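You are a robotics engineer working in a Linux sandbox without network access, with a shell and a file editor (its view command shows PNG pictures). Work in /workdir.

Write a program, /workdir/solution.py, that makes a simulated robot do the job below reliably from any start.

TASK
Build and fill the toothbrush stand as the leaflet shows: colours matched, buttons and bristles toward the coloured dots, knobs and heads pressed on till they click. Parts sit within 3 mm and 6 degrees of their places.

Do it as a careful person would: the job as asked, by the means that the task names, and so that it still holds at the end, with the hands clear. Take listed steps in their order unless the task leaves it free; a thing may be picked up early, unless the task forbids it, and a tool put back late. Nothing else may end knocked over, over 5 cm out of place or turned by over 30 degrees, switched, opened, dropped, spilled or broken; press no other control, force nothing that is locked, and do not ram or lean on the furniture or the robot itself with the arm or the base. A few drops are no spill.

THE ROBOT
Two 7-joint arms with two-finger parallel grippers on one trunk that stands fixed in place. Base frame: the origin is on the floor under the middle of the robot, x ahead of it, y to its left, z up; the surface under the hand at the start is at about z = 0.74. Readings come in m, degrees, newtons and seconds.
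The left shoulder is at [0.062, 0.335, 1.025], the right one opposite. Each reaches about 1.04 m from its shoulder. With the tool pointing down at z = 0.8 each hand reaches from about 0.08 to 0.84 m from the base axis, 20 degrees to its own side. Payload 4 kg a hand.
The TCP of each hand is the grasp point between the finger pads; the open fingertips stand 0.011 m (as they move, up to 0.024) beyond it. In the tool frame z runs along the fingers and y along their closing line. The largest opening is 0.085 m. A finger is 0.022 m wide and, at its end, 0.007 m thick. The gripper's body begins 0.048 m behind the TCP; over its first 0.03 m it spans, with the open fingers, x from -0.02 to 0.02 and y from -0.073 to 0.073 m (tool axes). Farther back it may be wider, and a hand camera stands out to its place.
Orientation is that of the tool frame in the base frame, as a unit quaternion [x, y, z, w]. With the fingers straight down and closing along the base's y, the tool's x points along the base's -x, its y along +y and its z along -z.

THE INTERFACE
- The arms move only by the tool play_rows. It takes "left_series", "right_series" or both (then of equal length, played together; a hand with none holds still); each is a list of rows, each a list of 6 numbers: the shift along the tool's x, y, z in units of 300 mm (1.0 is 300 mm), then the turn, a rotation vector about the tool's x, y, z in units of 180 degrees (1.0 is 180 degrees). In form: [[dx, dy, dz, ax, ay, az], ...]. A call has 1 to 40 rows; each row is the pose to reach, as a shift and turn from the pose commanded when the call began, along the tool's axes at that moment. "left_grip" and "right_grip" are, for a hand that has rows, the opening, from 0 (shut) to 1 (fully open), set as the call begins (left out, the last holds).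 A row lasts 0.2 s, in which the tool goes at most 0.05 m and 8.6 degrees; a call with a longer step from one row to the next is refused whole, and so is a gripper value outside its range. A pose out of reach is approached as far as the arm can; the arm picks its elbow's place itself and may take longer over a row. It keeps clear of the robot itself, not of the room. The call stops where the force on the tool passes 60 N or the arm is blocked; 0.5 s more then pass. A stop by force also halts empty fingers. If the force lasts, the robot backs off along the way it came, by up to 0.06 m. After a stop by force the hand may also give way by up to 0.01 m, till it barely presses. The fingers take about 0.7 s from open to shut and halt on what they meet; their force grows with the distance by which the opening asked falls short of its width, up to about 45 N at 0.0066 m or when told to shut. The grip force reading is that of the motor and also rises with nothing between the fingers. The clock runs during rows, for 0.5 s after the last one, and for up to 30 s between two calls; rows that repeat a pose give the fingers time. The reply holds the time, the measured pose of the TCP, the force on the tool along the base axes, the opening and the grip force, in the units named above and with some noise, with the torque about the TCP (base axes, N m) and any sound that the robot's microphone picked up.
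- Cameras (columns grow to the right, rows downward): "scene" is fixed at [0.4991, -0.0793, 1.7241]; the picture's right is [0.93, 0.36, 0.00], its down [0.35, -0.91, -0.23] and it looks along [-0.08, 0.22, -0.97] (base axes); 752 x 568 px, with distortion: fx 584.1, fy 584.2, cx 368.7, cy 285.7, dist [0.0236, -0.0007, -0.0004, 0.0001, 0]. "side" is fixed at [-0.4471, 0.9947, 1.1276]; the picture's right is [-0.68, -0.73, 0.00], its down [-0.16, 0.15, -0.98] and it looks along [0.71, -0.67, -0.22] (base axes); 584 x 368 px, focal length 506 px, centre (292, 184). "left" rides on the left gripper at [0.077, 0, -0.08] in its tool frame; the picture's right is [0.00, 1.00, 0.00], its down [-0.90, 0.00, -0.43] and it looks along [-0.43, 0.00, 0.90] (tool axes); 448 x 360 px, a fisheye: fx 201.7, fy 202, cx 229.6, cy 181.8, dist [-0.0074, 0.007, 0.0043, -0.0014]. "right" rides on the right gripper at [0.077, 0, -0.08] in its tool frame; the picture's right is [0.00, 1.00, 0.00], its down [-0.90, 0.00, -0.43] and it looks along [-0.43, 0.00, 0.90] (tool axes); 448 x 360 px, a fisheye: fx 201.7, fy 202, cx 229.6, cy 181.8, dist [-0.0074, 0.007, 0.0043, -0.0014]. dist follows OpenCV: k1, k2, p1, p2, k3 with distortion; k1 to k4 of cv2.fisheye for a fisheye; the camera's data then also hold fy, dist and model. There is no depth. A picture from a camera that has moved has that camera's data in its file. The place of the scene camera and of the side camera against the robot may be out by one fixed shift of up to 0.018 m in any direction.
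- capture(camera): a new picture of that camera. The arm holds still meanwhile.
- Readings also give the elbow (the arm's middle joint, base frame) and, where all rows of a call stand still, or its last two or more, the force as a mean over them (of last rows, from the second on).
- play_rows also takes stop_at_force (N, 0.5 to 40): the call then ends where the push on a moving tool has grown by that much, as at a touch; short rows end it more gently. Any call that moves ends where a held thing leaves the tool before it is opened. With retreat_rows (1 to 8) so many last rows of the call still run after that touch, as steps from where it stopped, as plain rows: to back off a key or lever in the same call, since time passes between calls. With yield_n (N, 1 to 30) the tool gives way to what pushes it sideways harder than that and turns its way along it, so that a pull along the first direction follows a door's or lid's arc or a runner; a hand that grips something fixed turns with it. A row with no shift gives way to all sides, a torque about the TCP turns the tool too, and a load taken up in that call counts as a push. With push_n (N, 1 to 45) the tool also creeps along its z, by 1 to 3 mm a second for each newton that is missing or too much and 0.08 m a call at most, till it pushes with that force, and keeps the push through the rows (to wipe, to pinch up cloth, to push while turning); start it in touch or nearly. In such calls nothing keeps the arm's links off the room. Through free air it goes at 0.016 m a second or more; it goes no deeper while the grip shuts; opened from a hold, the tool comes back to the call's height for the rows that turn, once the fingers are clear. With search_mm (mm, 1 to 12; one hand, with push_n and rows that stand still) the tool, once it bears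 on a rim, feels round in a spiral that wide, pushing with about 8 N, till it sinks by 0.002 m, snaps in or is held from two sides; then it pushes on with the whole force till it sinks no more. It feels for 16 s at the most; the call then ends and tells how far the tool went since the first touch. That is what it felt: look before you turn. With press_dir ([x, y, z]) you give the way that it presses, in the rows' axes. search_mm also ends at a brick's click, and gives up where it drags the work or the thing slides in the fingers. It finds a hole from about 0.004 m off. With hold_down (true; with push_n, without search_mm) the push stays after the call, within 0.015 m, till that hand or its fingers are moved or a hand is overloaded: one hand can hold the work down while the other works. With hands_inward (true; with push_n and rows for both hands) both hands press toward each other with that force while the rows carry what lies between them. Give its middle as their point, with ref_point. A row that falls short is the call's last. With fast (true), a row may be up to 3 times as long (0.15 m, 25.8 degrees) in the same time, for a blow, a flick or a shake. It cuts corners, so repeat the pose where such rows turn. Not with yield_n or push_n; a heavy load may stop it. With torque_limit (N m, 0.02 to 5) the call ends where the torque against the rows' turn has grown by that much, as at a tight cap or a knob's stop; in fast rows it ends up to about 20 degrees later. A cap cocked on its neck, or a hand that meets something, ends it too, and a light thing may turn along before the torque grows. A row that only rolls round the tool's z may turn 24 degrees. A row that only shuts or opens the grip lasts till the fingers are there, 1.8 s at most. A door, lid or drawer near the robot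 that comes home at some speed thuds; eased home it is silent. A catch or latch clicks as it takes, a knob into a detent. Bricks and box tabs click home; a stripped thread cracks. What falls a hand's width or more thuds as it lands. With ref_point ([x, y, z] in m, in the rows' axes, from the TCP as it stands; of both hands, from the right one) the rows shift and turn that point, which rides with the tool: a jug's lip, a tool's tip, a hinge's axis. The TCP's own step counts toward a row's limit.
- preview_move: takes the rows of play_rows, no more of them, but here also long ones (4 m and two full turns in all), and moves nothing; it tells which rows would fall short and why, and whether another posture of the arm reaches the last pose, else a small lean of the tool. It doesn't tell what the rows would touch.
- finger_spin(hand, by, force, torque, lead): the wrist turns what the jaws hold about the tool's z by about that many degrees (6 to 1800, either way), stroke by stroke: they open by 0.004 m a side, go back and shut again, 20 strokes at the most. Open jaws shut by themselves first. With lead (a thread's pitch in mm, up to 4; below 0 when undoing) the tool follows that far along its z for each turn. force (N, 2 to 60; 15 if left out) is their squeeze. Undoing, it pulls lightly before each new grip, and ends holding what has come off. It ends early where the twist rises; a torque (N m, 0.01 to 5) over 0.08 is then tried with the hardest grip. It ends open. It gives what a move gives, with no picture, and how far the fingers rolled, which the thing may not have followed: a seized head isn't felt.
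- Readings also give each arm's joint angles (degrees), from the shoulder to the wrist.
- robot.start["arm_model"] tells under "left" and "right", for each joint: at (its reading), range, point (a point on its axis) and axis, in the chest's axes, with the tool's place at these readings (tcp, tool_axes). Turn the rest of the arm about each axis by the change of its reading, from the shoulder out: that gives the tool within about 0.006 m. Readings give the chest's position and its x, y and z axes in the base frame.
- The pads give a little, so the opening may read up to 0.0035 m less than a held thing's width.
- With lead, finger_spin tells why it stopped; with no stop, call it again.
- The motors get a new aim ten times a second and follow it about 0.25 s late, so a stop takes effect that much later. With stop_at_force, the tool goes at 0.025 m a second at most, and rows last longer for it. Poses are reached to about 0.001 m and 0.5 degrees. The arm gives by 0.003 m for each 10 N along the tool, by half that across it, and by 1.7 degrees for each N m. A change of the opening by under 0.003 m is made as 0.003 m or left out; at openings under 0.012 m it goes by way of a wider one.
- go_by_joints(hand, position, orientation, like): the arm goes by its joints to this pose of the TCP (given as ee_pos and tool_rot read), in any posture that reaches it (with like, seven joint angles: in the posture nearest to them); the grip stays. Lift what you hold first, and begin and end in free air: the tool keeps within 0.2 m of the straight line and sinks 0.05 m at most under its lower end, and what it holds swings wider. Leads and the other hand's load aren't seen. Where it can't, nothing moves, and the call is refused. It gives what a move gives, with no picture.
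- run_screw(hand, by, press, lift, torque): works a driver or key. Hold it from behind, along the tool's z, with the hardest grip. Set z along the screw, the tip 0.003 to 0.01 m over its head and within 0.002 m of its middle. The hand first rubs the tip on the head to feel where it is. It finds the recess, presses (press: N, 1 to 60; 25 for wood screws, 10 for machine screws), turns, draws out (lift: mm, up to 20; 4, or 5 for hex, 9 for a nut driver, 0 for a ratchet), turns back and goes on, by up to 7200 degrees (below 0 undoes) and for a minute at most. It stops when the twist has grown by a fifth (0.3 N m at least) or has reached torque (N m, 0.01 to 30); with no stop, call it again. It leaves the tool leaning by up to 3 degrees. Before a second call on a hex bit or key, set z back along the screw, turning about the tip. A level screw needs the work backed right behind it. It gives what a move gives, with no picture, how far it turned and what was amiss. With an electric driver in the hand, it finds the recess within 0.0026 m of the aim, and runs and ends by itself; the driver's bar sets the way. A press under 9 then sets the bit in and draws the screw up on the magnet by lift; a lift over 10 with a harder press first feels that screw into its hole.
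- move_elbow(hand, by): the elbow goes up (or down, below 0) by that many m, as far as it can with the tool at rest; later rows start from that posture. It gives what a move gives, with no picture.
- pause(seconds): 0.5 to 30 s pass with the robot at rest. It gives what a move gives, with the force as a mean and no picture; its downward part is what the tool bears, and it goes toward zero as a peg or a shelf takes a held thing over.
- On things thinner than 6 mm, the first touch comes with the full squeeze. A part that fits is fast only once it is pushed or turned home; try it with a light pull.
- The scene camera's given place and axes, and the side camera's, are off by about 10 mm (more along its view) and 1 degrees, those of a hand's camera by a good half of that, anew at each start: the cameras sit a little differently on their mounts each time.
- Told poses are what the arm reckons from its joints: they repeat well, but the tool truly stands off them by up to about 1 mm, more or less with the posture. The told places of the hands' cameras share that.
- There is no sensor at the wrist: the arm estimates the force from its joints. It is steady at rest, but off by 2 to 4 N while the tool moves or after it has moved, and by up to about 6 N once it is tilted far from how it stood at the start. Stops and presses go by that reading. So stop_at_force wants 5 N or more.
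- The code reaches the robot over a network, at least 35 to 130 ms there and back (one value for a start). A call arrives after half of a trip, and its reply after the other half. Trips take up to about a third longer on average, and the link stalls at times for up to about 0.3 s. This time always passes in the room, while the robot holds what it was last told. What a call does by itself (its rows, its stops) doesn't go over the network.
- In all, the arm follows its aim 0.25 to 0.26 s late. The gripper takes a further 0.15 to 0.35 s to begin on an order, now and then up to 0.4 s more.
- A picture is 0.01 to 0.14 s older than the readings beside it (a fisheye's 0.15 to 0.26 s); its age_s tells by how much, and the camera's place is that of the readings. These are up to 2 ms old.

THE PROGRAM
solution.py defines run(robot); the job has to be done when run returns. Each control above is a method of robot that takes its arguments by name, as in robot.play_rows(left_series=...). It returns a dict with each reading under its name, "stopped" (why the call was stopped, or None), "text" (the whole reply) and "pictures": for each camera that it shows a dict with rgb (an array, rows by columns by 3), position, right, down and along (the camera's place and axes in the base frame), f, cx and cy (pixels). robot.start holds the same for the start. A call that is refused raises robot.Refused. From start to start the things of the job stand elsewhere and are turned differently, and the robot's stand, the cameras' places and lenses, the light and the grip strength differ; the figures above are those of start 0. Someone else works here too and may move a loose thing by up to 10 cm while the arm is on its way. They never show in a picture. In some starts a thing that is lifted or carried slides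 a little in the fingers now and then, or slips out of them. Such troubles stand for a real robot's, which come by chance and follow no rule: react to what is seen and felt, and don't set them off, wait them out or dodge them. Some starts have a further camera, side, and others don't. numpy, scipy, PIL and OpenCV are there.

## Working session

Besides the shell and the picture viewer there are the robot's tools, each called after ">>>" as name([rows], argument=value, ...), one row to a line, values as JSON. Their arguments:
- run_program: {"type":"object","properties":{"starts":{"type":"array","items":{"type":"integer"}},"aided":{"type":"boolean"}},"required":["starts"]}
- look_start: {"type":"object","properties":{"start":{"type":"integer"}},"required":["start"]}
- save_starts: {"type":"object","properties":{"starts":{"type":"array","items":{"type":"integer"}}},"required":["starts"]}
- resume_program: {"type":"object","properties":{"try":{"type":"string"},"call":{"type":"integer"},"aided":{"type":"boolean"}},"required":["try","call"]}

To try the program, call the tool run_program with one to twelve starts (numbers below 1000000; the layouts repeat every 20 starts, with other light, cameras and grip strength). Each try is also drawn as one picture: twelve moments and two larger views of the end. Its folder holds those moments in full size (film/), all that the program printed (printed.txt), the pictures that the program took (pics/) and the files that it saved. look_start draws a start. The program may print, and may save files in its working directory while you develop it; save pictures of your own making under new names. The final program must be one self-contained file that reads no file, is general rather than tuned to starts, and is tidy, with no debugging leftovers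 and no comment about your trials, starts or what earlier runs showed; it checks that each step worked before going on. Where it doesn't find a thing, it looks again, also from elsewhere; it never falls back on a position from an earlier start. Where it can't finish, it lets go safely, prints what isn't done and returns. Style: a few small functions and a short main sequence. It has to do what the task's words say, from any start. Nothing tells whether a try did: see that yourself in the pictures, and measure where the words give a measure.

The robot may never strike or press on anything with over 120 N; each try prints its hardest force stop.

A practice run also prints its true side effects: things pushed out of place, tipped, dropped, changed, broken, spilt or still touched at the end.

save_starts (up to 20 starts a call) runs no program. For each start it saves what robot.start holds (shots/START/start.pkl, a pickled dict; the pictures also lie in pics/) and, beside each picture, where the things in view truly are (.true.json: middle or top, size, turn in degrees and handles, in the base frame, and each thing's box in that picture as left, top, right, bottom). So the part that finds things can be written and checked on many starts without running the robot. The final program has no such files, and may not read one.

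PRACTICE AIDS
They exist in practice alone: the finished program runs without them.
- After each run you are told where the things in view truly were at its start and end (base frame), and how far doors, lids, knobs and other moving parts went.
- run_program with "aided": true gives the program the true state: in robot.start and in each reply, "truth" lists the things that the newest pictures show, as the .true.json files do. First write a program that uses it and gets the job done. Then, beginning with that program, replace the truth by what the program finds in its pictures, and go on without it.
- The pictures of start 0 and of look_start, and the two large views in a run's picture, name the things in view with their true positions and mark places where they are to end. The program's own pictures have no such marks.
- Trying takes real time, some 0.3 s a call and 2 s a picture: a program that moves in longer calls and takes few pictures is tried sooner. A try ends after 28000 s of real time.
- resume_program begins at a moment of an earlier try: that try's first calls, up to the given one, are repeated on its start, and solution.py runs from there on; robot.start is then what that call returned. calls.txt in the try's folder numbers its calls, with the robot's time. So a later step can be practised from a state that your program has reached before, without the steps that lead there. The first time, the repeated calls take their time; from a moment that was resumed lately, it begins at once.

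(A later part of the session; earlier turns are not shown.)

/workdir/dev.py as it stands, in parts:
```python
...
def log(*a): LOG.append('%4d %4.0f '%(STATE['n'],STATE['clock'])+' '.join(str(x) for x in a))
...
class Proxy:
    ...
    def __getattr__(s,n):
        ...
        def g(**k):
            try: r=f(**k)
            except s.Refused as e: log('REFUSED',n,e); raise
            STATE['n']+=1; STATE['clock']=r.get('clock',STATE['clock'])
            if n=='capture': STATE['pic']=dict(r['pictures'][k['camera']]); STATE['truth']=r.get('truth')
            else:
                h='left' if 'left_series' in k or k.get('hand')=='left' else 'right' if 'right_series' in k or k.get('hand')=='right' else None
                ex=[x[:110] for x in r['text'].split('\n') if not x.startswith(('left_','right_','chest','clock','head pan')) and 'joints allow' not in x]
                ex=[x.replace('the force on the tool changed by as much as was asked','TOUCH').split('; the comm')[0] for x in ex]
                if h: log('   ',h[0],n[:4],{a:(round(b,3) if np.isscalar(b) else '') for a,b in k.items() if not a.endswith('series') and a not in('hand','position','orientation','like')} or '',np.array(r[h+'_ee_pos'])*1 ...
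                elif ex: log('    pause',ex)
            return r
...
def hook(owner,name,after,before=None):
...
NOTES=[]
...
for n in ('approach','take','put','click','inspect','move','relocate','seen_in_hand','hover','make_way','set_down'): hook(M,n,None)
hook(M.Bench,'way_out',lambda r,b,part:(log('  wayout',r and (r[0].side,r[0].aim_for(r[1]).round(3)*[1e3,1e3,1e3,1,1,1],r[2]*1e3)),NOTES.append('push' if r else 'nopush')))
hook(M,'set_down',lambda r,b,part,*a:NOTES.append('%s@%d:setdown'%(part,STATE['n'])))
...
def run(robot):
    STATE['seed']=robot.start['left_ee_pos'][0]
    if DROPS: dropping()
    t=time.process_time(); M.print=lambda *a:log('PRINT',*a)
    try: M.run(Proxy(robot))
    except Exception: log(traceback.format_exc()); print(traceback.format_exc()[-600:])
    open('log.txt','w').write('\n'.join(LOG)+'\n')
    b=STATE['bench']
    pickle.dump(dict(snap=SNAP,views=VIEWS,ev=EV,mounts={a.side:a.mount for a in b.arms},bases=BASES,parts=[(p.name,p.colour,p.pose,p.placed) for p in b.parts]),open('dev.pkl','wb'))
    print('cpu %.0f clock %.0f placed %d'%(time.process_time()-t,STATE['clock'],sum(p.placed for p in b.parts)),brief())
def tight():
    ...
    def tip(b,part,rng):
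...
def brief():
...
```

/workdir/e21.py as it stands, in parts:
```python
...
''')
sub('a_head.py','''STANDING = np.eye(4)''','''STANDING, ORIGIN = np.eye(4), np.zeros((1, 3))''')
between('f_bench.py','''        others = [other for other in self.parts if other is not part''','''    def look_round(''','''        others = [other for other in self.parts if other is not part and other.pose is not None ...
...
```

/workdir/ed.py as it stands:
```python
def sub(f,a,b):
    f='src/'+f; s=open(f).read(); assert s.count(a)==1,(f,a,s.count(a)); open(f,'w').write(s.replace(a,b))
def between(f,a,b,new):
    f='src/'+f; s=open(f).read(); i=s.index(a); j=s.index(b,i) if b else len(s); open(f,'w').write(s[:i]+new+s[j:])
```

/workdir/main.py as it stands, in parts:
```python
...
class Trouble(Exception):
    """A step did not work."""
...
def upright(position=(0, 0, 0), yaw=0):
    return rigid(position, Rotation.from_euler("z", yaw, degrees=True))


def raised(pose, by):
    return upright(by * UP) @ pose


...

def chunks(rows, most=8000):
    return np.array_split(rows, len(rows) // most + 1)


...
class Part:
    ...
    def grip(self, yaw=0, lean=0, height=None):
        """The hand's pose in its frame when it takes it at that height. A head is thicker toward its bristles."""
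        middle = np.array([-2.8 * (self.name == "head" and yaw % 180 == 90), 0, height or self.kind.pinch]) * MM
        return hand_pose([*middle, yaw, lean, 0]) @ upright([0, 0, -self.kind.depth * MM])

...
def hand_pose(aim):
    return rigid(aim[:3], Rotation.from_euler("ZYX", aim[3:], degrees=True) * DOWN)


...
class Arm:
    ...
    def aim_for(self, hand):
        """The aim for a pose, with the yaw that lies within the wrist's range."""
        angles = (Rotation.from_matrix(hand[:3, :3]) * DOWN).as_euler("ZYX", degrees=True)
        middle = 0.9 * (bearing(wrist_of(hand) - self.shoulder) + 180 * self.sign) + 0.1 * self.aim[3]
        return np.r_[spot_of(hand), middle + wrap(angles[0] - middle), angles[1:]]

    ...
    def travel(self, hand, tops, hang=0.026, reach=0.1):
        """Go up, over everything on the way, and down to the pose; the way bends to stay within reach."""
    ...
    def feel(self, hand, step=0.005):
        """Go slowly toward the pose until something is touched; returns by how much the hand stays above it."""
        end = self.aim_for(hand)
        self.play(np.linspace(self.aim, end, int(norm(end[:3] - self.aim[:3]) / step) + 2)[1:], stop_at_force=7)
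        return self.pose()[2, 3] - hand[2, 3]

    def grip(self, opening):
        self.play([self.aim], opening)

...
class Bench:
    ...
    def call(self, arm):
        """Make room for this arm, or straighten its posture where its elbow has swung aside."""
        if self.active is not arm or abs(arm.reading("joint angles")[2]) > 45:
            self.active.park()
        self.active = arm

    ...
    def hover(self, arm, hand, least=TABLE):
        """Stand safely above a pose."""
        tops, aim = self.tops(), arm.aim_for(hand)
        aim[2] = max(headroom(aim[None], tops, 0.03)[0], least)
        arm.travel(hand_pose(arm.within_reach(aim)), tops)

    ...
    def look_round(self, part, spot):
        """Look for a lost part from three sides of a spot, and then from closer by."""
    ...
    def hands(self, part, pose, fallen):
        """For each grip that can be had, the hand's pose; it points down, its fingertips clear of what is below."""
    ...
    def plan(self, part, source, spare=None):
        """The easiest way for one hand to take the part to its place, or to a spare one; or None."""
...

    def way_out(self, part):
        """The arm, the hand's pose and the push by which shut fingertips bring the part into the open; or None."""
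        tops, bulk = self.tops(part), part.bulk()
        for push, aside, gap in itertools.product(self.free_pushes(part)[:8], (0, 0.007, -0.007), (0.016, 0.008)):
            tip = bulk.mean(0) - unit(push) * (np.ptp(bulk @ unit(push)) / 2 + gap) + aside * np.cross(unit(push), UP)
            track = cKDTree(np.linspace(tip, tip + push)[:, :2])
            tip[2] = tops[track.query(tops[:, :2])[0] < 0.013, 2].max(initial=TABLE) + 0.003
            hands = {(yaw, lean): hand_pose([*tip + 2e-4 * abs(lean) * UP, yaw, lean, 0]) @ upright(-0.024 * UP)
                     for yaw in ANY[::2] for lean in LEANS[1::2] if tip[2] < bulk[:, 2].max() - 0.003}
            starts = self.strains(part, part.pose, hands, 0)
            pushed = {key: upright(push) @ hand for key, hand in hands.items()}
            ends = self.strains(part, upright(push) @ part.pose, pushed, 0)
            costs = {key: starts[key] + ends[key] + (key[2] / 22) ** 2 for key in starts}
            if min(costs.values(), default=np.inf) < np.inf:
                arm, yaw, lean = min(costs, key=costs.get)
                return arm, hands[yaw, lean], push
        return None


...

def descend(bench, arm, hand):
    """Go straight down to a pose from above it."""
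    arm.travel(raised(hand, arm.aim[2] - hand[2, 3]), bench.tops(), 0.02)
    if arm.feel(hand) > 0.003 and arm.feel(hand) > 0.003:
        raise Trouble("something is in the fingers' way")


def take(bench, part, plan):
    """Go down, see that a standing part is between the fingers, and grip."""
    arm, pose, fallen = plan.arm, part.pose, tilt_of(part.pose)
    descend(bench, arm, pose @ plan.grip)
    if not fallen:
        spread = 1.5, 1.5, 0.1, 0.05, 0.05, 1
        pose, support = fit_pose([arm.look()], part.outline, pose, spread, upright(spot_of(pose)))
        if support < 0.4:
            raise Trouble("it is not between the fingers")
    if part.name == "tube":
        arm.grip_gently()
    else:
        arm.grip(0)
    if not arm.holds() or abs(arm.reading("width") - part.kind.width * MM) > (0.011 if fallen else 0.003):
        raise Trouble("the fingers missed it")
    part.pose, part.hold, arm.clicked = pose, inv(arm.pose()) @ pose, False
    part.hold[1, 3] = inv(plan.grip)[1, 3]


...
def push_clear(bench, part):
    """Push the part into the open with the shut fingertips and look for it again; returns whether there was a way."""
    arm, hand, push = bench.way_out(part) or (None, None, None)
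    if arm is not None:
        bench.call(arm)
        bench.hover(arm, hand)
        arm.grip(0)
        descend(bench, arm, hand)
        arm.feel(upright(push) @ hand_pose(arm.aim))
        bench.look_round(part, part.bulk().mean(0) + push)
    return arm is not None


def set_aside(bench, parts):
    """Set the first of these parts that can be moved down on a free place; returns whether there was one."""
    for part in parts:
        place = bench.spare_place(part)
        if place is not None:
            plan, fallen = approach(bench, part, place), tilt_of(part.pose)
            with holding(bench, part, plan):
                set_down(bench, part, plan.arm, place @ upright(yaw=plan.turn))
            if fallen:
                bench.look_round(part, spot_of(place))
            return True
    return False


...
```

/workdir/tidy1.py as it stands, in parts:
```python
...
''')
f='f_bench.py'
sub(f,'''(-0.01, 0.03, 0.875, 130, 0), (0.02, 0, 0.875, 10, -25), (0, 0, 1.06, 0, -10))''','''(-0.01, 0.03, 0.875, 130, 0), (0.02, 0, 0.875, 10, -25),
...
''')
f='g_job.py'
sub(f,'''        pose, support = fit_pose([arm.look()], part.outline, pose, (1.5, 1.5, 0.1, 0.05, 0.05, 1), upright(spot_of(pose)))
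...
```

View /workdir/v/a.png

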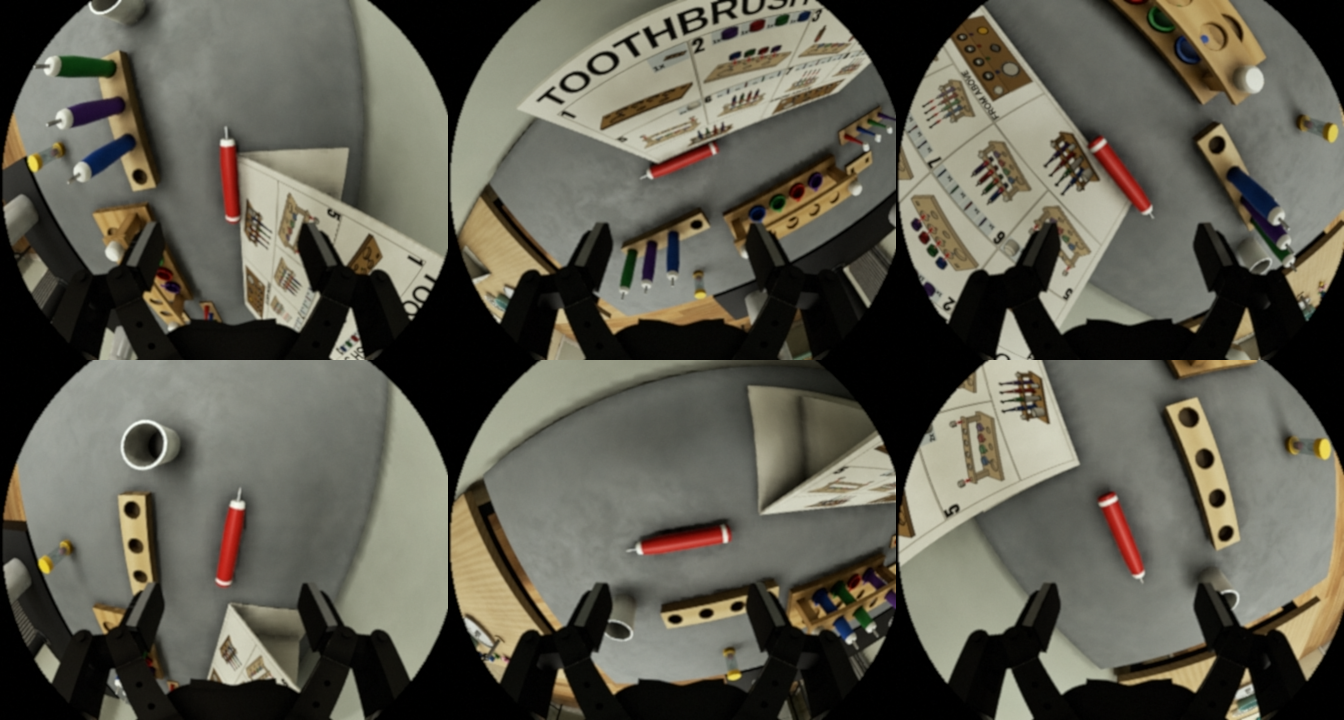

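```bash
cd /workdir && python - <<'E'
from ed import *
sub('f_bench.py','''    def way_out(self, part):
        """The arm, the hand's pose and the push by which shut fingertips bring the part into the open; or None."""
        tops, bulk = self.tops(part), part.bulk()
''','''    def ways_out(self, part):
        """Arms, poses of the hand and pushes by which shut fingertips bring the part into the open."""
        tops, bulk, used = self.tops(part), part.bulk(), []
''')
sub('f_bench.py','''            track = cKDTree(np.linspace(tip, tip + push)[:, :2])
''','''            if any(norm(tip[:2] - old) < 0.005 for old in used):
                continue
            track = cKDTree(np.linspace(tip, tip + push)[:, :2])
''')
sub('f_bench.py','''                return arm, hands[yaw, lean], push
        return None
''','''                used.append(tip[:2])
                yield arm, hands[yaw, lean], push
''')
between('g_job.py','def descend(','def take(','''def descend(bench, arm, hand):
    """Go straight down to a pose from above it; returns whether nothing was in the way."""
    arm.travel(raised(hand, arm.aim[2] - hand[2, 3]), bench.tops(), 0.02)
    return arm.feel(hand) <= 0.003 or arm.feel(hand) <= 0.003


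''')
sub('g_job.py','''    descend(bench, arm, pose @ plan.grip)
''','''    if not descend(bench, arm, pose @ plan.grip):
        raise Trouble("something is in the fingers' way")
''')
between('g_job.py','''    arm, hand, push = bench.way_out(part)''','def set_aside(','''    for arm, hand, push in itertools.islice(bench.ways_out(part), 6):
        bench.call(arm)
        bench.hover(arm, hand)
        arm.grip(0)
        if descend(bench, arm, hand):
            arm.feel(upright(push) @ hand_pose(arm.aim))
            bench.look_round(part, part.bulk().mean(0) + push)
            return True
    return False


''')
sub('a_head.py','''def chunks(rows, most=8000):
    return np.array_split(rows, len(rows) // most + 1)
''','''def chunks(rows):
    return np.array_split(rows, len(rows) // 8000 + 1)
''')
s=open('dev.py').read()
import re
a=s.index("hook(M.Bench,'way_out'"); b=s.index("\n",a)
s=s[:a]+"hook(M,'push_clear',lambda r,b,part:NOTES.append('push' if r else 'nopush'))\nhook(M,'descend',lambda r,b,arm,hand:r or (log('  descend blocked',arm.aim_for(hand).round(3)*[1e3,1e3,1e3,1,1,1]),NOTES.append('inway')))"+s[b:]
s=s.replace("""'q3467',np.array(r[h+'_joint angles'])[[2,3,5,6]].round(),ex or '')""","""'q3467',np.array(r[h+'_joint angles'])[[2,3,5,6]].round(),'ey%.0f'%(r[h+'_elbow'][1]*1e3),ex or '')""")
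s=s.replace("""                if h: log(""","""                if h and 'bench' in STATE: a=STATE['bench'].arms[h=='right']; STATE['elbow']=min(STATE.get('elbow',9),a.border+.065-a.sign*r[h+'_elbow'][1]); STATE['swings']=STATE.get('swings',0)+(n=='move_elbow')
                if 'leant' in r['text']: NOTES.append('LEANT@%d:'%STATE['n'])
                if h: log(""")
s=s.replace("""print('cpu %.0f clock %.0f placed %d'%(time.process_time()-t,STATE['clock'],sum(p.placed for p in b.parts)),brief())""","""print('cpu %.0f clock %.0f placed %d elbow %.0f swings %d'%(time.process_time()-t,STATE['clock'],sum(p.placed for p in b.parts),STATE['elbow']*1e3,STATE['swings']),brief())""")
open('dev.py','w').write(s)
E
python build.py; awk 'length>120' main.py; diff main_048.py main.py; cp wrap.py solution.py; python -c "import solution"
```

```text
98,99c98,99
< def chunks(rows, most=8000):
<     return np.array_split(rows, len(rows) // most + 1)
---
> def chunks(rows):
>     return np.array_split(rows, len(rows) // 8000 + 1)
801a802,805
>     def elbow_room(self):
>         """How far the elbow may still swing to the arm's own side, where a wall may be."""
>         return self.border + 0.045 - self.sign * self.reading("elbow")[1]
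> 
820c824,826
<         for chunk in chunks(aims, 22):
---
>         while aims:
>             count = 22 if options else int(np.clip(self.elbow_room() / 0.025, 2, 22))
>             chunk, aims = aims[:count], aims[count:]
830a837,838
>                 if self.elbow_room() < 0.065:
>                     self.reply, self.calls = self.order("move_elbow", hand=self.side, by=0.3), 0
1008c1016,1017
<                 arm.border = arm.sign * self.base[1, 3] + WORK_AREA[1]
---
>                 for each in self.arms:
>                     each.border = each.sign * self.base[1, 3] + WORK_AREA[1]
1207,1209c1216,1218
<     def way_out(self, part):
<         """The arm, the hand's pose and the push by which shut fingertips bring the part into the open; or None."""
<         tops, bulk = self.tops(part), part.bulk()
---
>     def ways_out(self, part):
>         """Arms, poses of the hand and pushes by which shut fingertips bring the part into the open."""
>         tops, bulk, used = self.tops(part), part.bulk(), []
1211a1221,1222
>             if any(norm(tip[:2] - old) < 0.005 for old in used):
>                 continue
1222,1223c1233,1234
<                 return arm, hands[yaw, lean], push
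<         return None
---
>                 used.append(tip[:2])
>                 yield arm, hands[yaw, lean], push
1276c1287
<     """Go straight down to a pose from above it."""
---
>     """Go straight down to a pose from above it; returns whether nothing was in the way."""
1278,1279c1289
<     if arm.feel(hand) > 0.003 and arm.feel(hand) > 0.003:
<         raise Trouble("something is in the fingers' way")
---
>     return arm.feel(hand) <= 0.003 or arm.feel(hand) <= 0.003
1285c1295,1296
<     descend(bench, arm, pose @ plan.grip)
---
>     if not descend(bench, arm, pose @ plan.grip):
>         raise Trouble("something is in the fingers' way")
1380,1381c1391
<     arm, hand, push = bench.way_out(part) or (None, None, None)
<     if arm is not None:
---
>     for arm, hand, push in itertools.islice(bench.ways_out(part), 6):
1385,1388c1395,1399
<         descend(bench, arm, hand)
<         arm.feel(upright(push) @ hand_pose(arm.aim))
<         bench.look_round(part, part.bulk().mean(0) + push)
<     return arm is not None
---
>         if descend(bench, arm, hand):
>             arm.feel(upright(push) @ hand_pose(arm.aim))
>             bench.look_round(part, part.bulk().mean(0) + push)
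>             return True
>     return False
```

>>> run_program(starts=[160,159,20,47,80,94,178,180])

```text
start 160: the program ran to its end; ended at 1046 s after 658 calls; force stops 0; side effects: none; picture: runs/052_start160/film.png
truly, at the start (base frame, m): square post middle [0.405, -0.059, 0.796], turned -90.0 degrees; square post middle [0.405, -0.121, 0.796], turned -90.0 degrees; brush rail middle [0.301, 0.118, 0.745], turned -85.0 degrees; blue drip cup middle [0.549, 0.169, 0.751], turned 57.0 degrees; blue toothbrush handle middle [0.5, 0.413, 0.824], turned -78.0 degrees; green drip cup middle [0.572, 0.322, 0.751], turned -92.0 degrees; green toothbrush handle middle [0.5, 0.529, 0.824], turned -115.0 degrees; red drip cup middle [0.274, 0.52, 0.751], turned -83.0 degrees; red toothbrush handle middle [0.5, 0.355, 0.824], turned -60.0 degrees; purple drip cup middle [0.355, 0.447, 0.751], turned 120.0 degrees; purple toothbrush handle middle [0.5, 0.471, 0.824], turned -98.0 degrees; rinsing beaker middle [0.29, 0.356, 0.776], turned 15.0 degrees; mint toothpaste middle [0.564, 0.04, 0.795], turned -20.0 degrees; sand timer middle [0.289, -0.158, 0.78], turned 139.0 degrees; post knob middle [0.567, -0.126, 0.75], turned -75.0 degrees; post knob middle [0.293, -0.093, 0.75], turned 110.0 degrees
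truly, at the end (base frame, m): square post middle [0.453, 0.278, 0.8], turned 90.0 degrees; square post middle [0.454, 0.022, 0.8], turned -90.0 degrees; brush rail middle [0.454, 0.15, 0.835], turned -90.0 degrees; blue drip cup middle [0.453, 0.228, 0.759], turned 57.0 degrees; blue toothbrush handle middle [0.453, 0.227, 0.831], turned -90.0 degrees; green drip cup middle [0.454, 0.177, 0.759], turned -137.0 degrees; green toothbrush handle middle [0.454, 0.176, 0.831], turned -87.0 degrees; red drip cup middle [0.454, 0.124, 0.759], turned -80.0 degrees; red toothbrush handle middle [0.455, 0.124, 0.831], turned -90.0 degrees; purple drip cup middle [0.454, 0.073, 0.759], turned 60.0 degrees; purple toothbrush handle middle [0.453, 0.073, 0.831], turned -90.0 degrees; rinsing beaker middle [0.387, 0.235, 0.784], turned -180.0 degrees; mint toothpaste middle [0.387, 0.15, 0.803], turned -90.0 degrees; sand timer middle [0.386, 0.07, 0.788], turned 145.0 degrees; post knob middle [0.454, 0.022, 0.851], turned -75.0 degrees; post knob middle [0.453, 0.278, 0.851], turned 109.0 degrees
cpu 74 clock 1046 placed 20 elbow 196 swings 0 | red cup@101:it is not between the | timer@620:slid

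start 159: the program ran to its end; ended at 2825 s after 1839 calls; force stops 0; side effects: none; picture: runs/052_start159/film.png
truly, at the start (base frame, m): square post middle [0.405, -0.059, 0.796], turned -90.0 degrees; square post middle [0.405, -0.121, 0.796], turned -90.0 degrees; brush rail middle [0.271, 0.109, 0.745], turned -82.0 degrees; blue drip cup middle [0.299, 0.619, 0.751], turned 140.0 degrees; blue toothbrush handle middle [0.5, 0.413, 0.824], turned -78.0 degrees; green drip cup middle [0.569, 0.35, 0.751], turned 2.0 degrees; green toothbrush handle middle [0.5, 0.529, 0.824], turned -115.0 degrees; red drip cup middle [0.562, 0.239, 0.751], turned 147.0 degrees; red toothbrush handle middle [0.5, 0.355, 0.824], turned -60.0 degrees; purple drip cup middle [0.283, 0.349, 0.751], turned 1.0 degrees; purple toothbrush handle middle [0.5, 0.471, 0.824], turned -98.0 degrees; rinsing beaker middle [0.539, 0.62, 0.776], turned 128.0 degrees; mint toothpaste middle [0.561, -0.01, 0.795], turned 165.0 degrees; sand timer middle [0.559, 0.052, 0.78], turned 40.0 degrees; post knob middle [0.568, -0.084, 0.75], turned -54.0 degrees; post knob middle [0.309, -0.177, 0.75], turned 169.0 degrees
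truly, at the end (base frame, m): square post middle [0.454, 0.278, 0.8], turned -90.0 degrees; square post middle [0.454, 0.022, 0.8], turned -90.0 degrees; brush rail middle [0.454, 0.15, 0.835], turned -90.0 degrees; blue drip cup middle [0.454, 0.228, 0.759], turned 6.0 degrees; blue toothbrush handle middle [0.454, 0.228, 0.831], turned -91.0 degrees; green drip cup middle [0.453, 0.176, 0.759], turned -74.0 degrees; green toothbrush handle middle [0.453, 0.177, 0.831], turned -88.0 degrees; red drip cup middle [0.454, 0.124, 0.759], turned 147.0 degrees; red toothbrush handle middle [0.454, 0.123, 0.831], turned -90.0 degrees; purple drip cup middle [0.454, 0.072, 0.759], turned -85.0 degrees; purple toothbrush handle middle [0.455, 0.073, 0.831], turned -89.0 degrees; rinsing beaker middle [0.387, 0.235, 0.784], turned 124.0 degrees; mint toothpaste middle [0.536, -0.327, 0.751], turned 42.0 degrees; sand timer middle [0.388, 0.07, 0.788], turned 129.0 degrees; post knob middle [0.454, 0.278, 0.851], turned -69.0 degrees; post knob middle [0.454, 0.022, 0.851], turned 170.0 degrees
cpu 256 clock 2825 placed 19 elbow 71 swings 3 [743 403 776]/90 None [538 618 737]/0 [539 618 739]/0 [538 619 740]/0 | blue cup@224:it slipped out of the [281 482 758]/180 [280 484 739]/0 | post@363:slid | red head@572:slid | beaker@721:slid | tube@767:it slipped out of the [468 -49 753]/90 [467 -47 755]/90 inway something is in the fi it slipped out of the [476 -49 756]/90 [476 -48 758]/90 it slipped out of the [442 -44 757]/90 [443 -45 757]/90 setdown [443 -366 755]/90 [443 -366 756]/90 slid setdown [562 -364 756]/90 [562 -363 756]/90 slid setdown [445 -367 756]/90 [444 -366 756]/90 setdown [562 -370 755]/90 [562 -370 756]/90 setdown [450 -363 756]/90 [450 -362 756]/90 setdown [562 -370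 756]/90 setdown [449 -364 756]/90 [449 -363 756]/90 it slipped out of the [422 -330 755]/90 [421 -330 756]/90 setdown [441 -370 754]/90 [442 -370 756]/90 setdown [565 -367 755]/90 [565 -367 756]/90 setdown [451 -364 755]/90 [451 -364 756]/90 setdown [568 -366 755]/90 [568 -365 756]/90 setdown [440 -369 755]/90 [440 -370 756]/90 setdown [572 -366 755]/90 [572 -366 756]/90

start 20: the program ran to its end; ended at 1035 s after 656 calls; force stops 0; side effects: none; picture: runs/052_start20/film.png
truly, at the start (base frame, m): square post middle [0.405, -0.059, 0.796], turned -90.0 degrees; square post middle [0.405, -0.121, 0.796], turned -90.0 degrees; brush rail middle [0.301, 0.118, 0.745], turned -85.0 degrees; blue drip cup middle [0.549, 0.169, 0.751], turned 57.0 degrees; blue toothbrush handle middle [0.5, 0.413, 0.824], turned -78.0 degrees; green drip cup middle [0.572, 0.322, 0.751], turned -92.0 degrees; green toothbrush handle middle [0.5, 0.529, 0.824], turned -115.0 degrees; red drip cup middle [0.274, 0.52, 0.751], turned -83.0 degrees; red toothbrush handle middle [0.5, 0.355, 0.824], turned -60.0 degrees; purple drip cup middle [0.354, 0.447, 0.751], turned 120.0 degrees; purple toothbrush handle middle [0.5, 0.471, 0.824], turned -98.0 degrees; rinsing beaker middle [0.289, 0.356, 0.776], turned 15.0 degrees; mint toothpaste middle [0.564, 0.04, 0.795], turned -20.0 degrees; sand timer middle [0.289, -0.158, 0.78], turned 139.0 degrees; post knob middle [0.567, -0.126, 0.75], turned -75.0 degrees; post knob middle [0.293, -0.093, 0.75], turned 110.0 degrees
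truly, at the end (base frame, m): square post middle [0.454, 0.278, 0.8], turned 90.0 degrees; square post middle [0.453, 0.022, 0.8], turned -90.0 degrees; brush rail middle [0.453, 0.15, 0.835], turned -90.0 degrees; blue drip cup middle [0.454, 0.228, 0.759], turned 59.0 degrees; blue toothbrush handle middle [0.454, 0.229, 0.831], turned -92.0 degrees; green drip cup middle [0.453, 0.176, 0.759], turned -121.0 degrees; green toothbrush handle middle [0.454, 0.175, 0.831], turned -89.0 degrees; red drip cup middle [0.453, 0.124, 0.759], turned -82.0 degrees; red toothbrush handle middle [0.454, 0.124, 0.831], turned -91.0 degrees; purple drip cup middle [0.452, 0.072, 0.759], turned 61.0 degrees; purple toothbrush handle middle [0.453, 0.072, 0.831], turned -92.0 degrees; rinsing beaker middle [0.387, 0.235, 0.784], turned -179.0 degrees; mint toothpaste middle [0.387, 0.15, 0.803], turned -92.0 degrees; sand timer middle [0.386, 0.071, 0.788], turned 139.0 degrees; post knob middle [0.453, 0.022, 0.851], turned -72.0 degrees; post knob middle [0.454, 0.278, 0.851], turned 110.0 degrees
cpu 75 clock 1035 placed 20 elbow 195 swings 0

start 47: the program ran to its end; ended at 1004 s after 611 calls; force stops 0; side effects: none; picture: runs/052_start47/film.png
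truly, at the start (base frame, m): square post middle [0.505, -0.109, 0.796], turned -90.0 degrees; square post middle [0.505, -0.171, 0.796], turned -90.0 degrees; brush rail middle [0.352, 0.088, 0.745], turned -85.0 degrees; blue drip cup middle [0.772, 0.398, 0.751], turned 141.0 degrees; blue toothbrush handle middle [0.6, 0.363, 0.824], turned -78.0 degrees; green drip cup middle [0.513, 0.517, 0.751], turned 34.0 degrees; green toothbrush handle middle [0.6, 0.479, 0.824], turned -115.0 degrees; red drip cup middle [0.533, 0.421, 0.751], turned -6.0 degrees; red toothbrush handle middle [0.6, 0.305, 0.824], turned -60.0 degrees; purple drip cup middle [0.458, 0.339, 0.751], turned 91.0 degrees; purple toothbrush handle middle [0.6, 0.421, 0.824], turned -98.0 degrees; rinsing beaker middle [0.407, 0.466, 0.776], turned -144.0 degrees; mint toothpaste middle [0.423, -0.238, 0.795], turned 39.0 degrees; sand timer middle [0.427, -0.162, 0.78], turned 62.0 degrees; post knob middle [0.34, -0.134, 0.75], turned 23.0 degrees; post knob middle [0.425, -0.097, 0.75], turned 89.0 degrees
truly, at the end (base frame, m): square post middle [0.554, 0.228, 0.8], turned 179.0 degrees; square post middle [0.553, -0.028, 0.8], turned -179.0 degrees; brush rail middle [0.554, 0.1, 0.835], turned -90.0 degrees; blue drip cup middle [0.553, 0.179, 0.759], turned 66.0 degrees; blue toothbrush handle middle [0.554, 0.179, 0.831], turned -90.0 degrees; green drip cup middle [0.554, 0.125, 0.759], turned 4.0 degrees; green toothbrush handle middle [0.554, 0.125, 0.831], turned -91.0 degrees; red drip cup middle [0.554, 0.074, 0.759], turned 9.0 degrees; red toothbrush handle middle [0.553, 0.075, 0.831], turned -89.0 degrees; purple drip cup middle [0.553, 0.022, 0.759], turned 90.0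 degrees; purple toothbrush handle middle [0.554, 0.022, 0.831], turned -90.0 degrees; rinsing beaker middle [0.487, 0.185, 0.784], turned -55.0 degrees; mint toothpaste middle [0.487, 0.1, 0.803], turned -89.0 degrees; sand timer middle [0.486, 0.021, 0.788], turned 166.0 degrees; post knob middle [0.553, -0.028, 0.851], turned 27.0 degrees; post knob middle [0.554, 0.228, 0.851], turned 88.0 degrees
cpu 69 clock 1004 placed 20 elbow 234 swings 0

start 80: the program ran to its end; ended at 1018 s after 651 calls; force stops 0; side effects: none; picture: runs/052_start80/film.png
truly, at the start (base frame, m): square post middle [0.405, -0.059, 0.796], turned -90.0 degrees; square post middle [0.405, -0.121, 0.796], turned -90.0 degrees; brush rail middle [0.301, 0.118, 0.745], turned -85.0 degrees; blue drip cup middle [0.549, 0.169, 0.751], turned 57.0 degrees; blue toothbrush handle middle [0.5, 0.413, 0.824], turned -78.0 degrees; green drip cup middle [0.572, 0.322, 0.751], turned -92.0 degrees; green toothbrush handle middle [0.5, 0.529, 0.824], turned -115.0 degrees; red drip cup middle [0.274, 0.52, 0.751], turned -83.0 degrees; red toothbrush handle middle [0.5, 0.355, 0.824], turned -60.0 degrees; purple drip cup middle [0.354, 0.447, 0.751], turned 120.0 degrees; purple toothbrush handle middle [0.5, 0.471, 0.824], turned -98.0 degrees; rinsing beaker middle [0.289, 0.356, 0.776], turned 15.0 degrees; mint toothpaste middle [0.564, 0.04, 0.795], turned -20.0 degrees; sand timer middle [0.289, -0.158, 0.78], turned 139.0 degrees; post knob middle [0.567, -0.126, 0.75], turned -75.0 degrees; post knob middle [0.293, -0.093, 0.75], turned 110.0 degrees
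truly, at the end (base frame, m): square post middle [0.454, 0.278, 0.8], turned -90.0 degrees; square post middle [0.454, 0.022, 0.8], turned -180.0 degrees; brush rail middle [0.454, 0.15, 0.835], turned -90.0 degrees; blue drip cup middle [0.454, 0.229, 0.759], turned 57.0 degrees; blue toothbrush handle middle [0.454, 0.23, 0.831], turned -90.0 degrees; green drip cup middle [0.454, 0.176, 0.759], turned -136.0 degrees; green toothbrush handle middle [0.455, 0.176, 0.831], turned -87.0 degrees; red drip cup middle [0.454, 0.125, 0.759], turned -82.0 degrees; red toothbrush handle middle [0.454, 0.126, 0.831], turned -90.0 degrees; purple drip cup middle [0.454, 0.073, 0.759], turned 151.0 degrees; purple toothbrush handle middle [0.454, 0.074, 0.831], turned -91.0 degrees; rinsing beaker middle [0.388, 0.235, 0.784], turned -179.0 degrees; mint toothpaste middle [0.386, 0.151, 0.803], turned -90.0 degrees; sand timer middle [0.388, 0.07, 0.788], turned 140.0 degrees; post knob middle [0.454, 0.022, 0.851], turned -75.0 degrees; post knob middle [0.454, 0.278, 0.851], turned 110.0 degrees
cpu 75 clock 1018 placed 20 elbow 196 swings 0 | red cup@101:it is not between the

start 94: the program ran to its end; ended at 1364 s after 930 calls; force stops 0; side effects: none; picture: runs/052_start94/film.png
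truly, at the start (base frame, m): square post middle [0.455, -0.209, 0.796], turned -90.0 degrees; square post middle [0.455, -0.271, 0.796], turned -90.0 degrees; brush rail middle [0.292, 0.039, 0.745], turned 99.0 degrees; blue drip cup middle [0.393, 0.245, 0.751], turned 25.0 degrees; blue toothbrush handle middle [0.55, 0.263, 0.824], turned -78.0 degrees; green drip cup middle [0.734, 0.311, 0.751], turned 99.0 degrees; green toothbrush handle middle [0.55, 0.379, 0.824], turned -115.0 degrees; red drip cup middle [0.287, 0.305, 0.751], turned 24.0 degrees; red toothbrush handle middle [0.55, 0.205, 0.824], turned -60.0 degrees; purple drip cup middle [0.584, 0.075, 0.751], turned -116.0 degrees; purple toothbrush handle middle [0.55, 0.321, 0.824], turned -98.0 degrees; rinsing beaker middle [0.419, 0.387, 0.776], turned 99.0 degrees; mint toothpaste middle [0.639, -0.217, 0.795], turned -169.0 degrees; sand timer middle [0.286, -0.32, 0.78], turned -162.0 degrees; post knob middle [0.661, -0.35, 0.75], turned -104.0 degrees; post knob middle [0.473, -0.451, 0.75], turned -60.0 degrees
truly, at the end (base frame, m): square post middle [0.504, 0.128, 0.8], turned 0.0 degrees; square post middle [0.504, -0.128, 0.8], turned -180.0 degrees; brush rail middle [0.504, 0.0, 0.835], turned 90.0 degrees; blue drip cup middle [0.504, 0.079, 0.759], turned -5.0 degrees; blue toothbrush handle middle [0.504, 0.079, 0.831], turned -90.0 degrees; green drip cup middle [0.504, 0.026, 0.759], turned 39.0 degrees; green toothbrush handle middle [0.504, 0.026, 0.831], turned -89.0 degrees; red drip cup middle [0.504, -0.025, 0.759], turned 24.0 degrees; red toothbrush handle middle [0.504, -0.025, 0.831], turned -90.0 degrees; purple drip cup middle [0.504, -0.077, 0.759],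 turned -161.0 degrees; purple toothbrush handle middle [0.505, -0.078, 0.831], turned -90.0 degrees; rinsing beaker middle [0.391, 0.434, 0.766], turned -114.0 degrees; mint toothpaste middle [0.437, 0.001, 0.803], turned -93.0 degrees; sand timer middle [0.436, -0.079, 0.788], turned -12.0 degrees; post knob middle [0.504, 0.128, 0.851], turned -104.0 degrees; post knob middle [0.504, -0.128, 0.851], turned -56.0 degrees
cpu 112 clock 1364 placed 19 elbow 218 swings 0 | post@203:it is not seen in its | beaker@601:it slipped out of the None it is not  | tube@734:slid None | beaker@800:it is not  it is not  None

start 178: the program ran to its end; ended at 1003 s after 641 calls; force stops 0; side effects: none; picture: runs/052_start178/film.png
truly, at the start (base frame, m): square post middle [0.405, -0.059, 0.796], turned -90.0 degrees; square post middle [0.405, -0.121, 0.796], turned -90.0 degrees; brush rail middle [0.246, 0.222, 0.745], turned -84.0 degrees; blue drip cup middle [0.248, 0.55, 0.751], turned 47.0 degrees; blue toothbrush handle middle [0.5, 0.413, 0.824], turned -78.0 degrees; green drip cup middle [0.394, 0.643, 0.751], turned 59.0 degrees; green toothbrush handle middle [0.5, 0.529, 0.824], turned -115.0 degrees; red drip cup middle [0.675, 0.479, 0.751], turned -172.0 degrees; red toothbrush handle middle [0.5, 0.355, 0.824], turned -60.0 degrees; purple drip cup middle [0.557, 0.419, 0.751], turned 144.0 degrees; purple toothbrush handle middle [0.5, 0.471, 0.824], turned -98.0 degrees; rinsing beaker middle [0.607, 0.602, 0.776], turned -58.0 degrees; mint toothpaste middle [0.58, -0.136, 0.795], turned 173.0 degrees; sand timer middle [0.398, -0.265, 0.78], turned 60.0 degrees; post knob middle [0.447, -0.129, 0.75], turned -106.0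 degrees; post knob middle [0.301, -0.198, 0.75], turned -158.0 degrees
truly, at the end (base frame, m): square post middle [0.454, 0.278, 0.8], turned 180.0 degrees; square post middle [0.454, 0.022, 0.8], turned -90.0 degrees; brush rail middle [0.454, 0.15, 0.835], turned -90.0 degrees; blue drip cup middle [0.454, 0.229, 0.759], turned 46.0 degrees; blue toothbrush handle middle [0.454, 0.23, 0.831], turned -90.0 degrees; green drip cup middle [0.454, 0.177, 0.759], turned 59.0 degrees; green toothbrush handle middle [0.454, 0.177, 0.831], turned -88.0 degrees; red drip cup middle [0.454, 0.125, 0.759], turned 128.0 degrees; red toothbrush handle middle [0.453, 0.125, 0.831], turned -90.0 degrees; purple drip cup middle [0.454, 0.073, 0.759], turned -172.0 degrees; purple toothbrush handle middle [0.454, 0.073, 0.831], turned -90.0 degrees; rinsing beaker middle [0.387, 0.235, 0.784], turned -58.0 degrees; mint toothpaste middle [0.387, 0.151, 0.803], turned -89.0 degrees; sand timer middle [0.386, 0.071, 0.788], turned -180.0 degrees; post knob middle [0.454, 0.278, 0.851], turned -92.0 degrees; post knob middle [0.454, 0.022, 0.851], turned -159.0 degrees
cpu 73 clock 1002 placed 20 elbow 191 swings 0

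start 180: the program ran to its end; ended at 1163 s after 703 calls; force stops 0; side effects: none; picture: runs/052_start180/film.png
truly, at the start (base frame, m): square post middle [0.405, -0.059, 0.796], turned -90.0 degrees; square post middle [0.405, -0.121, 0.796], turned -90.0 degrees; brush rail middle [0.301, 0.118, 0.745], turned -85.0 degrees; blue drip cup middle [0.549, 0.169, 0.751], turned 57.0 degrees; blue toothbrush handle middle [0.5, 0.413, 0.824], turned -78.0 degrees; green drip cup middle [0.572, 0.322, 0.751], turned -92.0 degrees; green toothbrush handle middle [0.5, 0.529, 0.824], turned -115.0 degrees; red drip cup middle [0.274, 0.52, 0.751], turned -83.0 degrees; red toothbrush handle middle [0.5, 0.355, 0.824], turned -60.0 degrees; purple drip cup middle [0.355, 0.447, 0.751], turned 120.0 degrees; purple toothbrush handle middle [0.5, 0.471, 0.824], turned -98.0 degrees; rinsing beaker middle [0.29, 0.356, 0.776], turned 15.0 degrees; mint toothpaste middle [0.564, 0.04, 0.795], turned -20.0 degrees; sand timer middle [0.289, -0.158, 0.78], turned 139.0 degrees; post knob middle [0.567, -0.126, 0.75], turned -75.0 degrees; post knob middle [0.293, -0.093, 0.75], turned 110.0 degrees
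truly, at the end (base frame, m): square post middle [0.455, 0.28, 0.8], turned 90.0 degrees; square post middle [0.454, 0.024, 0.8], turned 180.0 degrees; brush rail middle [0.455, 0.152, 0.835], turned -90.0 degrees; blue drip cup middle [0.455, 0.229, 0.759], turned 57.0 degrees; blue toothbrush handle middle [0.455, 0.229, 0.831], turned -91.0 degrees; green drip cup middle [0.454, 0.177, 0.759], turned -138.0 degrees; green toothbrush handle middle [0.454, 0.177, 0.831], turned -89.0 degrees; red drip cup middle [0.454, 0.127, 0.759], turned -80.0 degrees; red toothbrush handle middle [0.455, 0.127, 0.831], turned -91.0 degrees; purple drip cup middle [0.454, 0.073, 0.759], turned 150.0 degrees; purple toothbrush handle middle [0.455, 0.073, 0.831], turned -90.0 degrees; rinsing beaker middle [0.388, 0.237, 0.784], turned -180.0 degrees; mint toothpaste middle [0.387, 0.151, 0.803], turned -90.0 degrees; sand timer middle [0.388, 0.072, 0.788], turned 124.0 degrees; post knob middle [0.454, 0.024, 0.851], turned -75.0 degrees; post knob middle [0.455, 0.28, 0.851], turned 111.0 degrees
cpu 78 clock 1163 placed 20 elbow 191 swings 0 | red cup@100:it is not between the | post@250:2pecks [564 39 742]/0 [563 39 741]/0
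```

```bash
cd /workdir && grep -n "plan\|TROUBLE\|search\|inhand" runs/052_start159/log.txt | awk -F: '{print $2":"$3}' | awk '$1>=740 && $1<1150' | sed 's/  */ /g' | cut -c1-170 | uniq -f2 | head -90
```

```text
 747 1168 inhand [-0.3 0. 1. ] [ 0. -0.5 -0. ]:
 753 1176 plan tube left grip [256. -8.] key 0 -8 turn 0 tilt 0 > False:
 758 1187 plan tube left grip [254. -8.] key 0 -8 turn 0 tilt 0 > False:
 767 1203 TROUBLE in put it slipped out of the fingers:
 779 1223 search tube [467.5 -48.5 753. ][ 90.5 88.1 -178.8]:
 797 1260 search tube [467.4 -47.4 755.3][ 80. 85.6 170.8]:
 800 1267 TROUBLE in approach no hand can take it to its place:
 800 1267 plan tube right grip [ 0. -8.] key 0 -8 turn 0 tilt 0 > False:
 800 1267 plan tube right grip [-0. -8.] key 0 -8 turn 0 tilt 0 > False:
 800 1267 plan tube left grip [360. -8.] key 0 -8 turn 0 tilt 0 > False:
 800 1267 plan tube right grip [ 0. -16.] key 0 -16 turn 0 tilt 0 > False:
 800 1267 plan tube right grip [ 0. -8.] key 0 -8 turn 0 tilt 0 > False:
 800 1267 plan tube right grip [-218. 38.] key 15 -50 turn -105 tilt 90 > (0, array([ 440., -360., 740.])):
 800 1267 plan tube right grip [-271. 16.] key -180 110 turn 0 tilt 90 > (90, array([ 446., -367., 754.])):
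 813 1292 TROUBLE in take something is in the fingers' way:
 816 1310 TROUBLE in approach no hand can take it to its place:
 816 1310 plan tube right grip [ 0. -8.] key 0 -8 turn 0 tilt 0 > False:
 816 1310 plan tube right grip [-0. -8.] key 0 -8 turn 0 tilt 0 > False:
 816 1310 plan tube left grip [360. -8.] key 0 -8 turn 0 tilt 0 > False:
 816 1310 plan tube right grip [ 0. -16.] key 0 -16 turn 0 tilt 0 > False:
 816 1310 plan tube right grip [ 0. -8.] key 0 -8 turn 0 tilt 0 > False:
 816 1310 plan tube right grip [-218. 38.] key 15 -50 turn -105 tilt 90 > (0, array([ 440., -360., 740.])):
 816 1310 plan tube right grip [-90. 4.] key 0 -90 turn 0 tilt 90 > (90, array([ 446., -367., 754.])):
 822 1322 plan tube right grip [-90. 5.] key 0 -90 turn 0 tilt 90 > (90, array([ 446., -367., 754.])):
 828 1332 TROUBLE in take something is in the fingers' way:
 831 1340 TROUBLE in approach no hand can take it to its place:
 831 1340 plan tube right grip [ 0. -8.] key 0 -8 turn 0 tilt 0 > False:
 831 1340 plan tube right grip [-0. -8.] key 0 -8 turn 0 tilt 0 > False:
 831 1340 plan tube left grip [360. -8.] key 0 -8 turn 0 tilt 0 > False:
 831 1340 plan tube right grip [ 0. -16.] key 0 -16 turn 0 tilt 0 > False:
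 831 1340 plan tube right grip [ 0. -8.] key 0 -8 turn 0 tilt 0 > False:
 831 1340 plan tube right grip [-218. 38.] key 15 -50 turn -105 tilt 90 > (0, array([ 440., -360., 740.])):
 831 1340 plan tube right grip [-270. 15.] key -180 110 turn 0 tilt 90 > (90, array([ 446., -367., 754.])):
 839 1355 plan tube right grip [-271. 15.] key -180 110 turn 0 tilt 90 > (90, array([ 446., -367., 754.])):
 845 1366 TROUBLE in take something is in the fingers' way:
 848 1384 TROUBLE in approach no hand can take it to its place:
 848 1384 plan tube right grip [ 0. -8.] key 0 -8 turn 0 tilt 0 > False:
 848 1384 plan tube right grip [-0. -8.] key 0 -8 turn 0 tilt 0 > False:
 848 1384 plan tube left grip [360. -8.] key 0 -8 turn 0 tilt 0 > False:
 848 1384 plan tube right grip [ 0. -16.] key 0 -16 turn 0 tilt 0 > False:
 848 1384 plan tube right grip [ 0. -8.] key 0 -8 turn 0 tilt 0 > False:
 848 1384 plan tube right grip [-218. 38.] key 15 -50 turn -105 tilt 90 > (0, array([ 440., -360., 740.])):
 848 1384 plan tube right grip [-270. -5.] key -180 90 turn 0 tilt 90 > (90, array([ 446., -367., 754.])):
 865 1415 TROUBLE in set_down it slipped out of the fingers:
 882 1441 search tube [476.5 -48.6 756.4][ 85.6 84.8 -178.3]:
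 895 1458 search tube [476.4 -48. 757.8][ 79.3 80.2 176.3]:
 898 1465 plan beaker left grip [ 0. -8.] key 0 -8 turn 0 tilt 0 > False:
 904 1473 plan beaker left grip [15. -8.] key 15 -8 turn -15 tilt 0 > False:
 910 1479 plan timer right grip [ 0. -16.] key -90 -16 turn 90 tilt 0 > False:
 924 1498 TROUBLE in approach no hand can take it to its place:
 924 1498 plan tube right grip [ 0. -8.] key 0 -8 turn 0 tilt 0 > False:
 924 1498 plan tube left grip [360. -8.] key 0 -8 turn 0 tilt 0 > False:
 924 1498 plan tube right grip [ -0. -16.] key 0 -16 turn 0 tilt 0 > False:
 924 1498 plan tube right grip [ 0. -8.] key 0 -8 turn 0 tilt 0 > False:
 924 1498 plan tube right grip [-218. 38.] key 15 -50 turn -105 tilt 90 > (0, array([ 440., -360., 740.])):
 924 1498 plan tube right grip [-97. 10.] key 0 -90 turn 0 tilt 90 > (90, array([ 446., -367., 754.])):
 929 1509 plan tube right grip [-96. 10.] key 0 -90 turn 0 tilt 90 > (90, array([ 446., -367., 754.])):
 938 1525 TROUBLE in set_down it slipped out of the fingers:
 953 1547 search tube [441.9 -44.3 757.3][ 87.4 80.8 175.5]:
 966 1565 search tube [442.9 -44.6 756.9][ 91.9 81.6 -179.2]:
 969 1572 TROUBLE in approach no hand can take it to its place:
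 969 1572 plan tube right grip [ 0. -8.] key 0 -8 turn 0 tilt 0 > False:
 969 1572 plan tube right grip [-0. -8.] key 0 -8 turn 0 tilt 0 > False:
 969 1572 plan tube left grip [360. -8.] key 0 -8 turn 0 tilt 0 > False:
 969 1572 plan tube right grip [ 0. -16.] key 0 -16 turn 0 tilt 0 > False:
 969 1572 plan tube right grip [ 0. -8.] key 0 -8 turn 0 tilt 0 > False:
 969 1572 plan tube right grip [-218. 38.] key 15 -50 turn -105 tilt 90 > (0, array([ 440., -360., 740.])):
 969 1572 plan tube right grip [-269. -3.] key -180 95 turn 0 tilt 90 > (90, array([ 446., -367., 754.])):
 995 1621 inhand [ 0.2 0.1 -0.2] [-0. 0.3 0. ]:
1018 1648 search tube [ 442.9 -365.7 755.5][ -48.7 84.2 -179.5]:
1035 1668 search tube [ 443. -365.8 756.3][-52.6 82.6 176.8]:
1035 1668 TROUBLE in approach no hand can take it to its place:
1035 1668 plan tube right grip [ 0. -8.] key 0 -8 turn 0 tilt 0 > False:
1035 1668 plan tube left grip [360. -8.] key 0 -8 turn 0 tilt 0 > False:
1035 1668 plan tube right grip [ 0. -16.] key 0 -16 turn 0 tilt 0 > False:
1035 1668 plan tube right grip [ 0. -8.] key 0 -8 turn 0 tilt 0 > False:
1035 1668 plan tube right grip [-0. -8.] key 0 -8 turn 0 tilt 0 > False:
1035 1668 plan tube right grip [-218. 38.] key 15 -50 turn -105 tilt 90 > (0, array([ 560., -360., 740.])):
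1035 1668 plan tube right grip [-230. -13.] key 0 -110 turn 0 tilt 90 > (90, array([ 566., -367., 754.])):
1044 1686 plan tube right grip [-229. -13.] key 0 -110 turn 0 tilt 90 > (90, array([ 566., -367., 754.])):
1056 1703 inhand [0.3 0.8 1.7] [-0. 7.5 0.2]:
1081 1735 search tube [ 562.5 -363.8 755.8][-55.5 81.6 174.9]:
1101 1757 search tube [ 562.2 -363.4 756.4][-53.4 83. 177.4]:
1104 1765 TROUBLE in approach no hand can take it to its place:
1104 1765 plan tube right grip [ 0. -8.] key 0 -8 turn 0 tilt 0 > False:
1104 1765 plan tube right grip [-0. -8.] key 0 -8 turn 0 tilt 0 > False:
1104 1765 plan tube left grip [360. -8.] key 0 -8 turn 0 tilt 0 > False:
1104 1765 plan tube right grip [ 0. -8.] key 0 -8 turn 0 tilt 0 > False:
1104 1765 plan tube right grip [-218. 38.] key 15 -50 turn -105 tilt 90 > (0, array([ 440., -360., 740.])):
1104 1765 plan tube right grip [-231. -13.] key 0 -110 turn 0 tilt 90 > (90, array([ 446., -367., 754.])):
```

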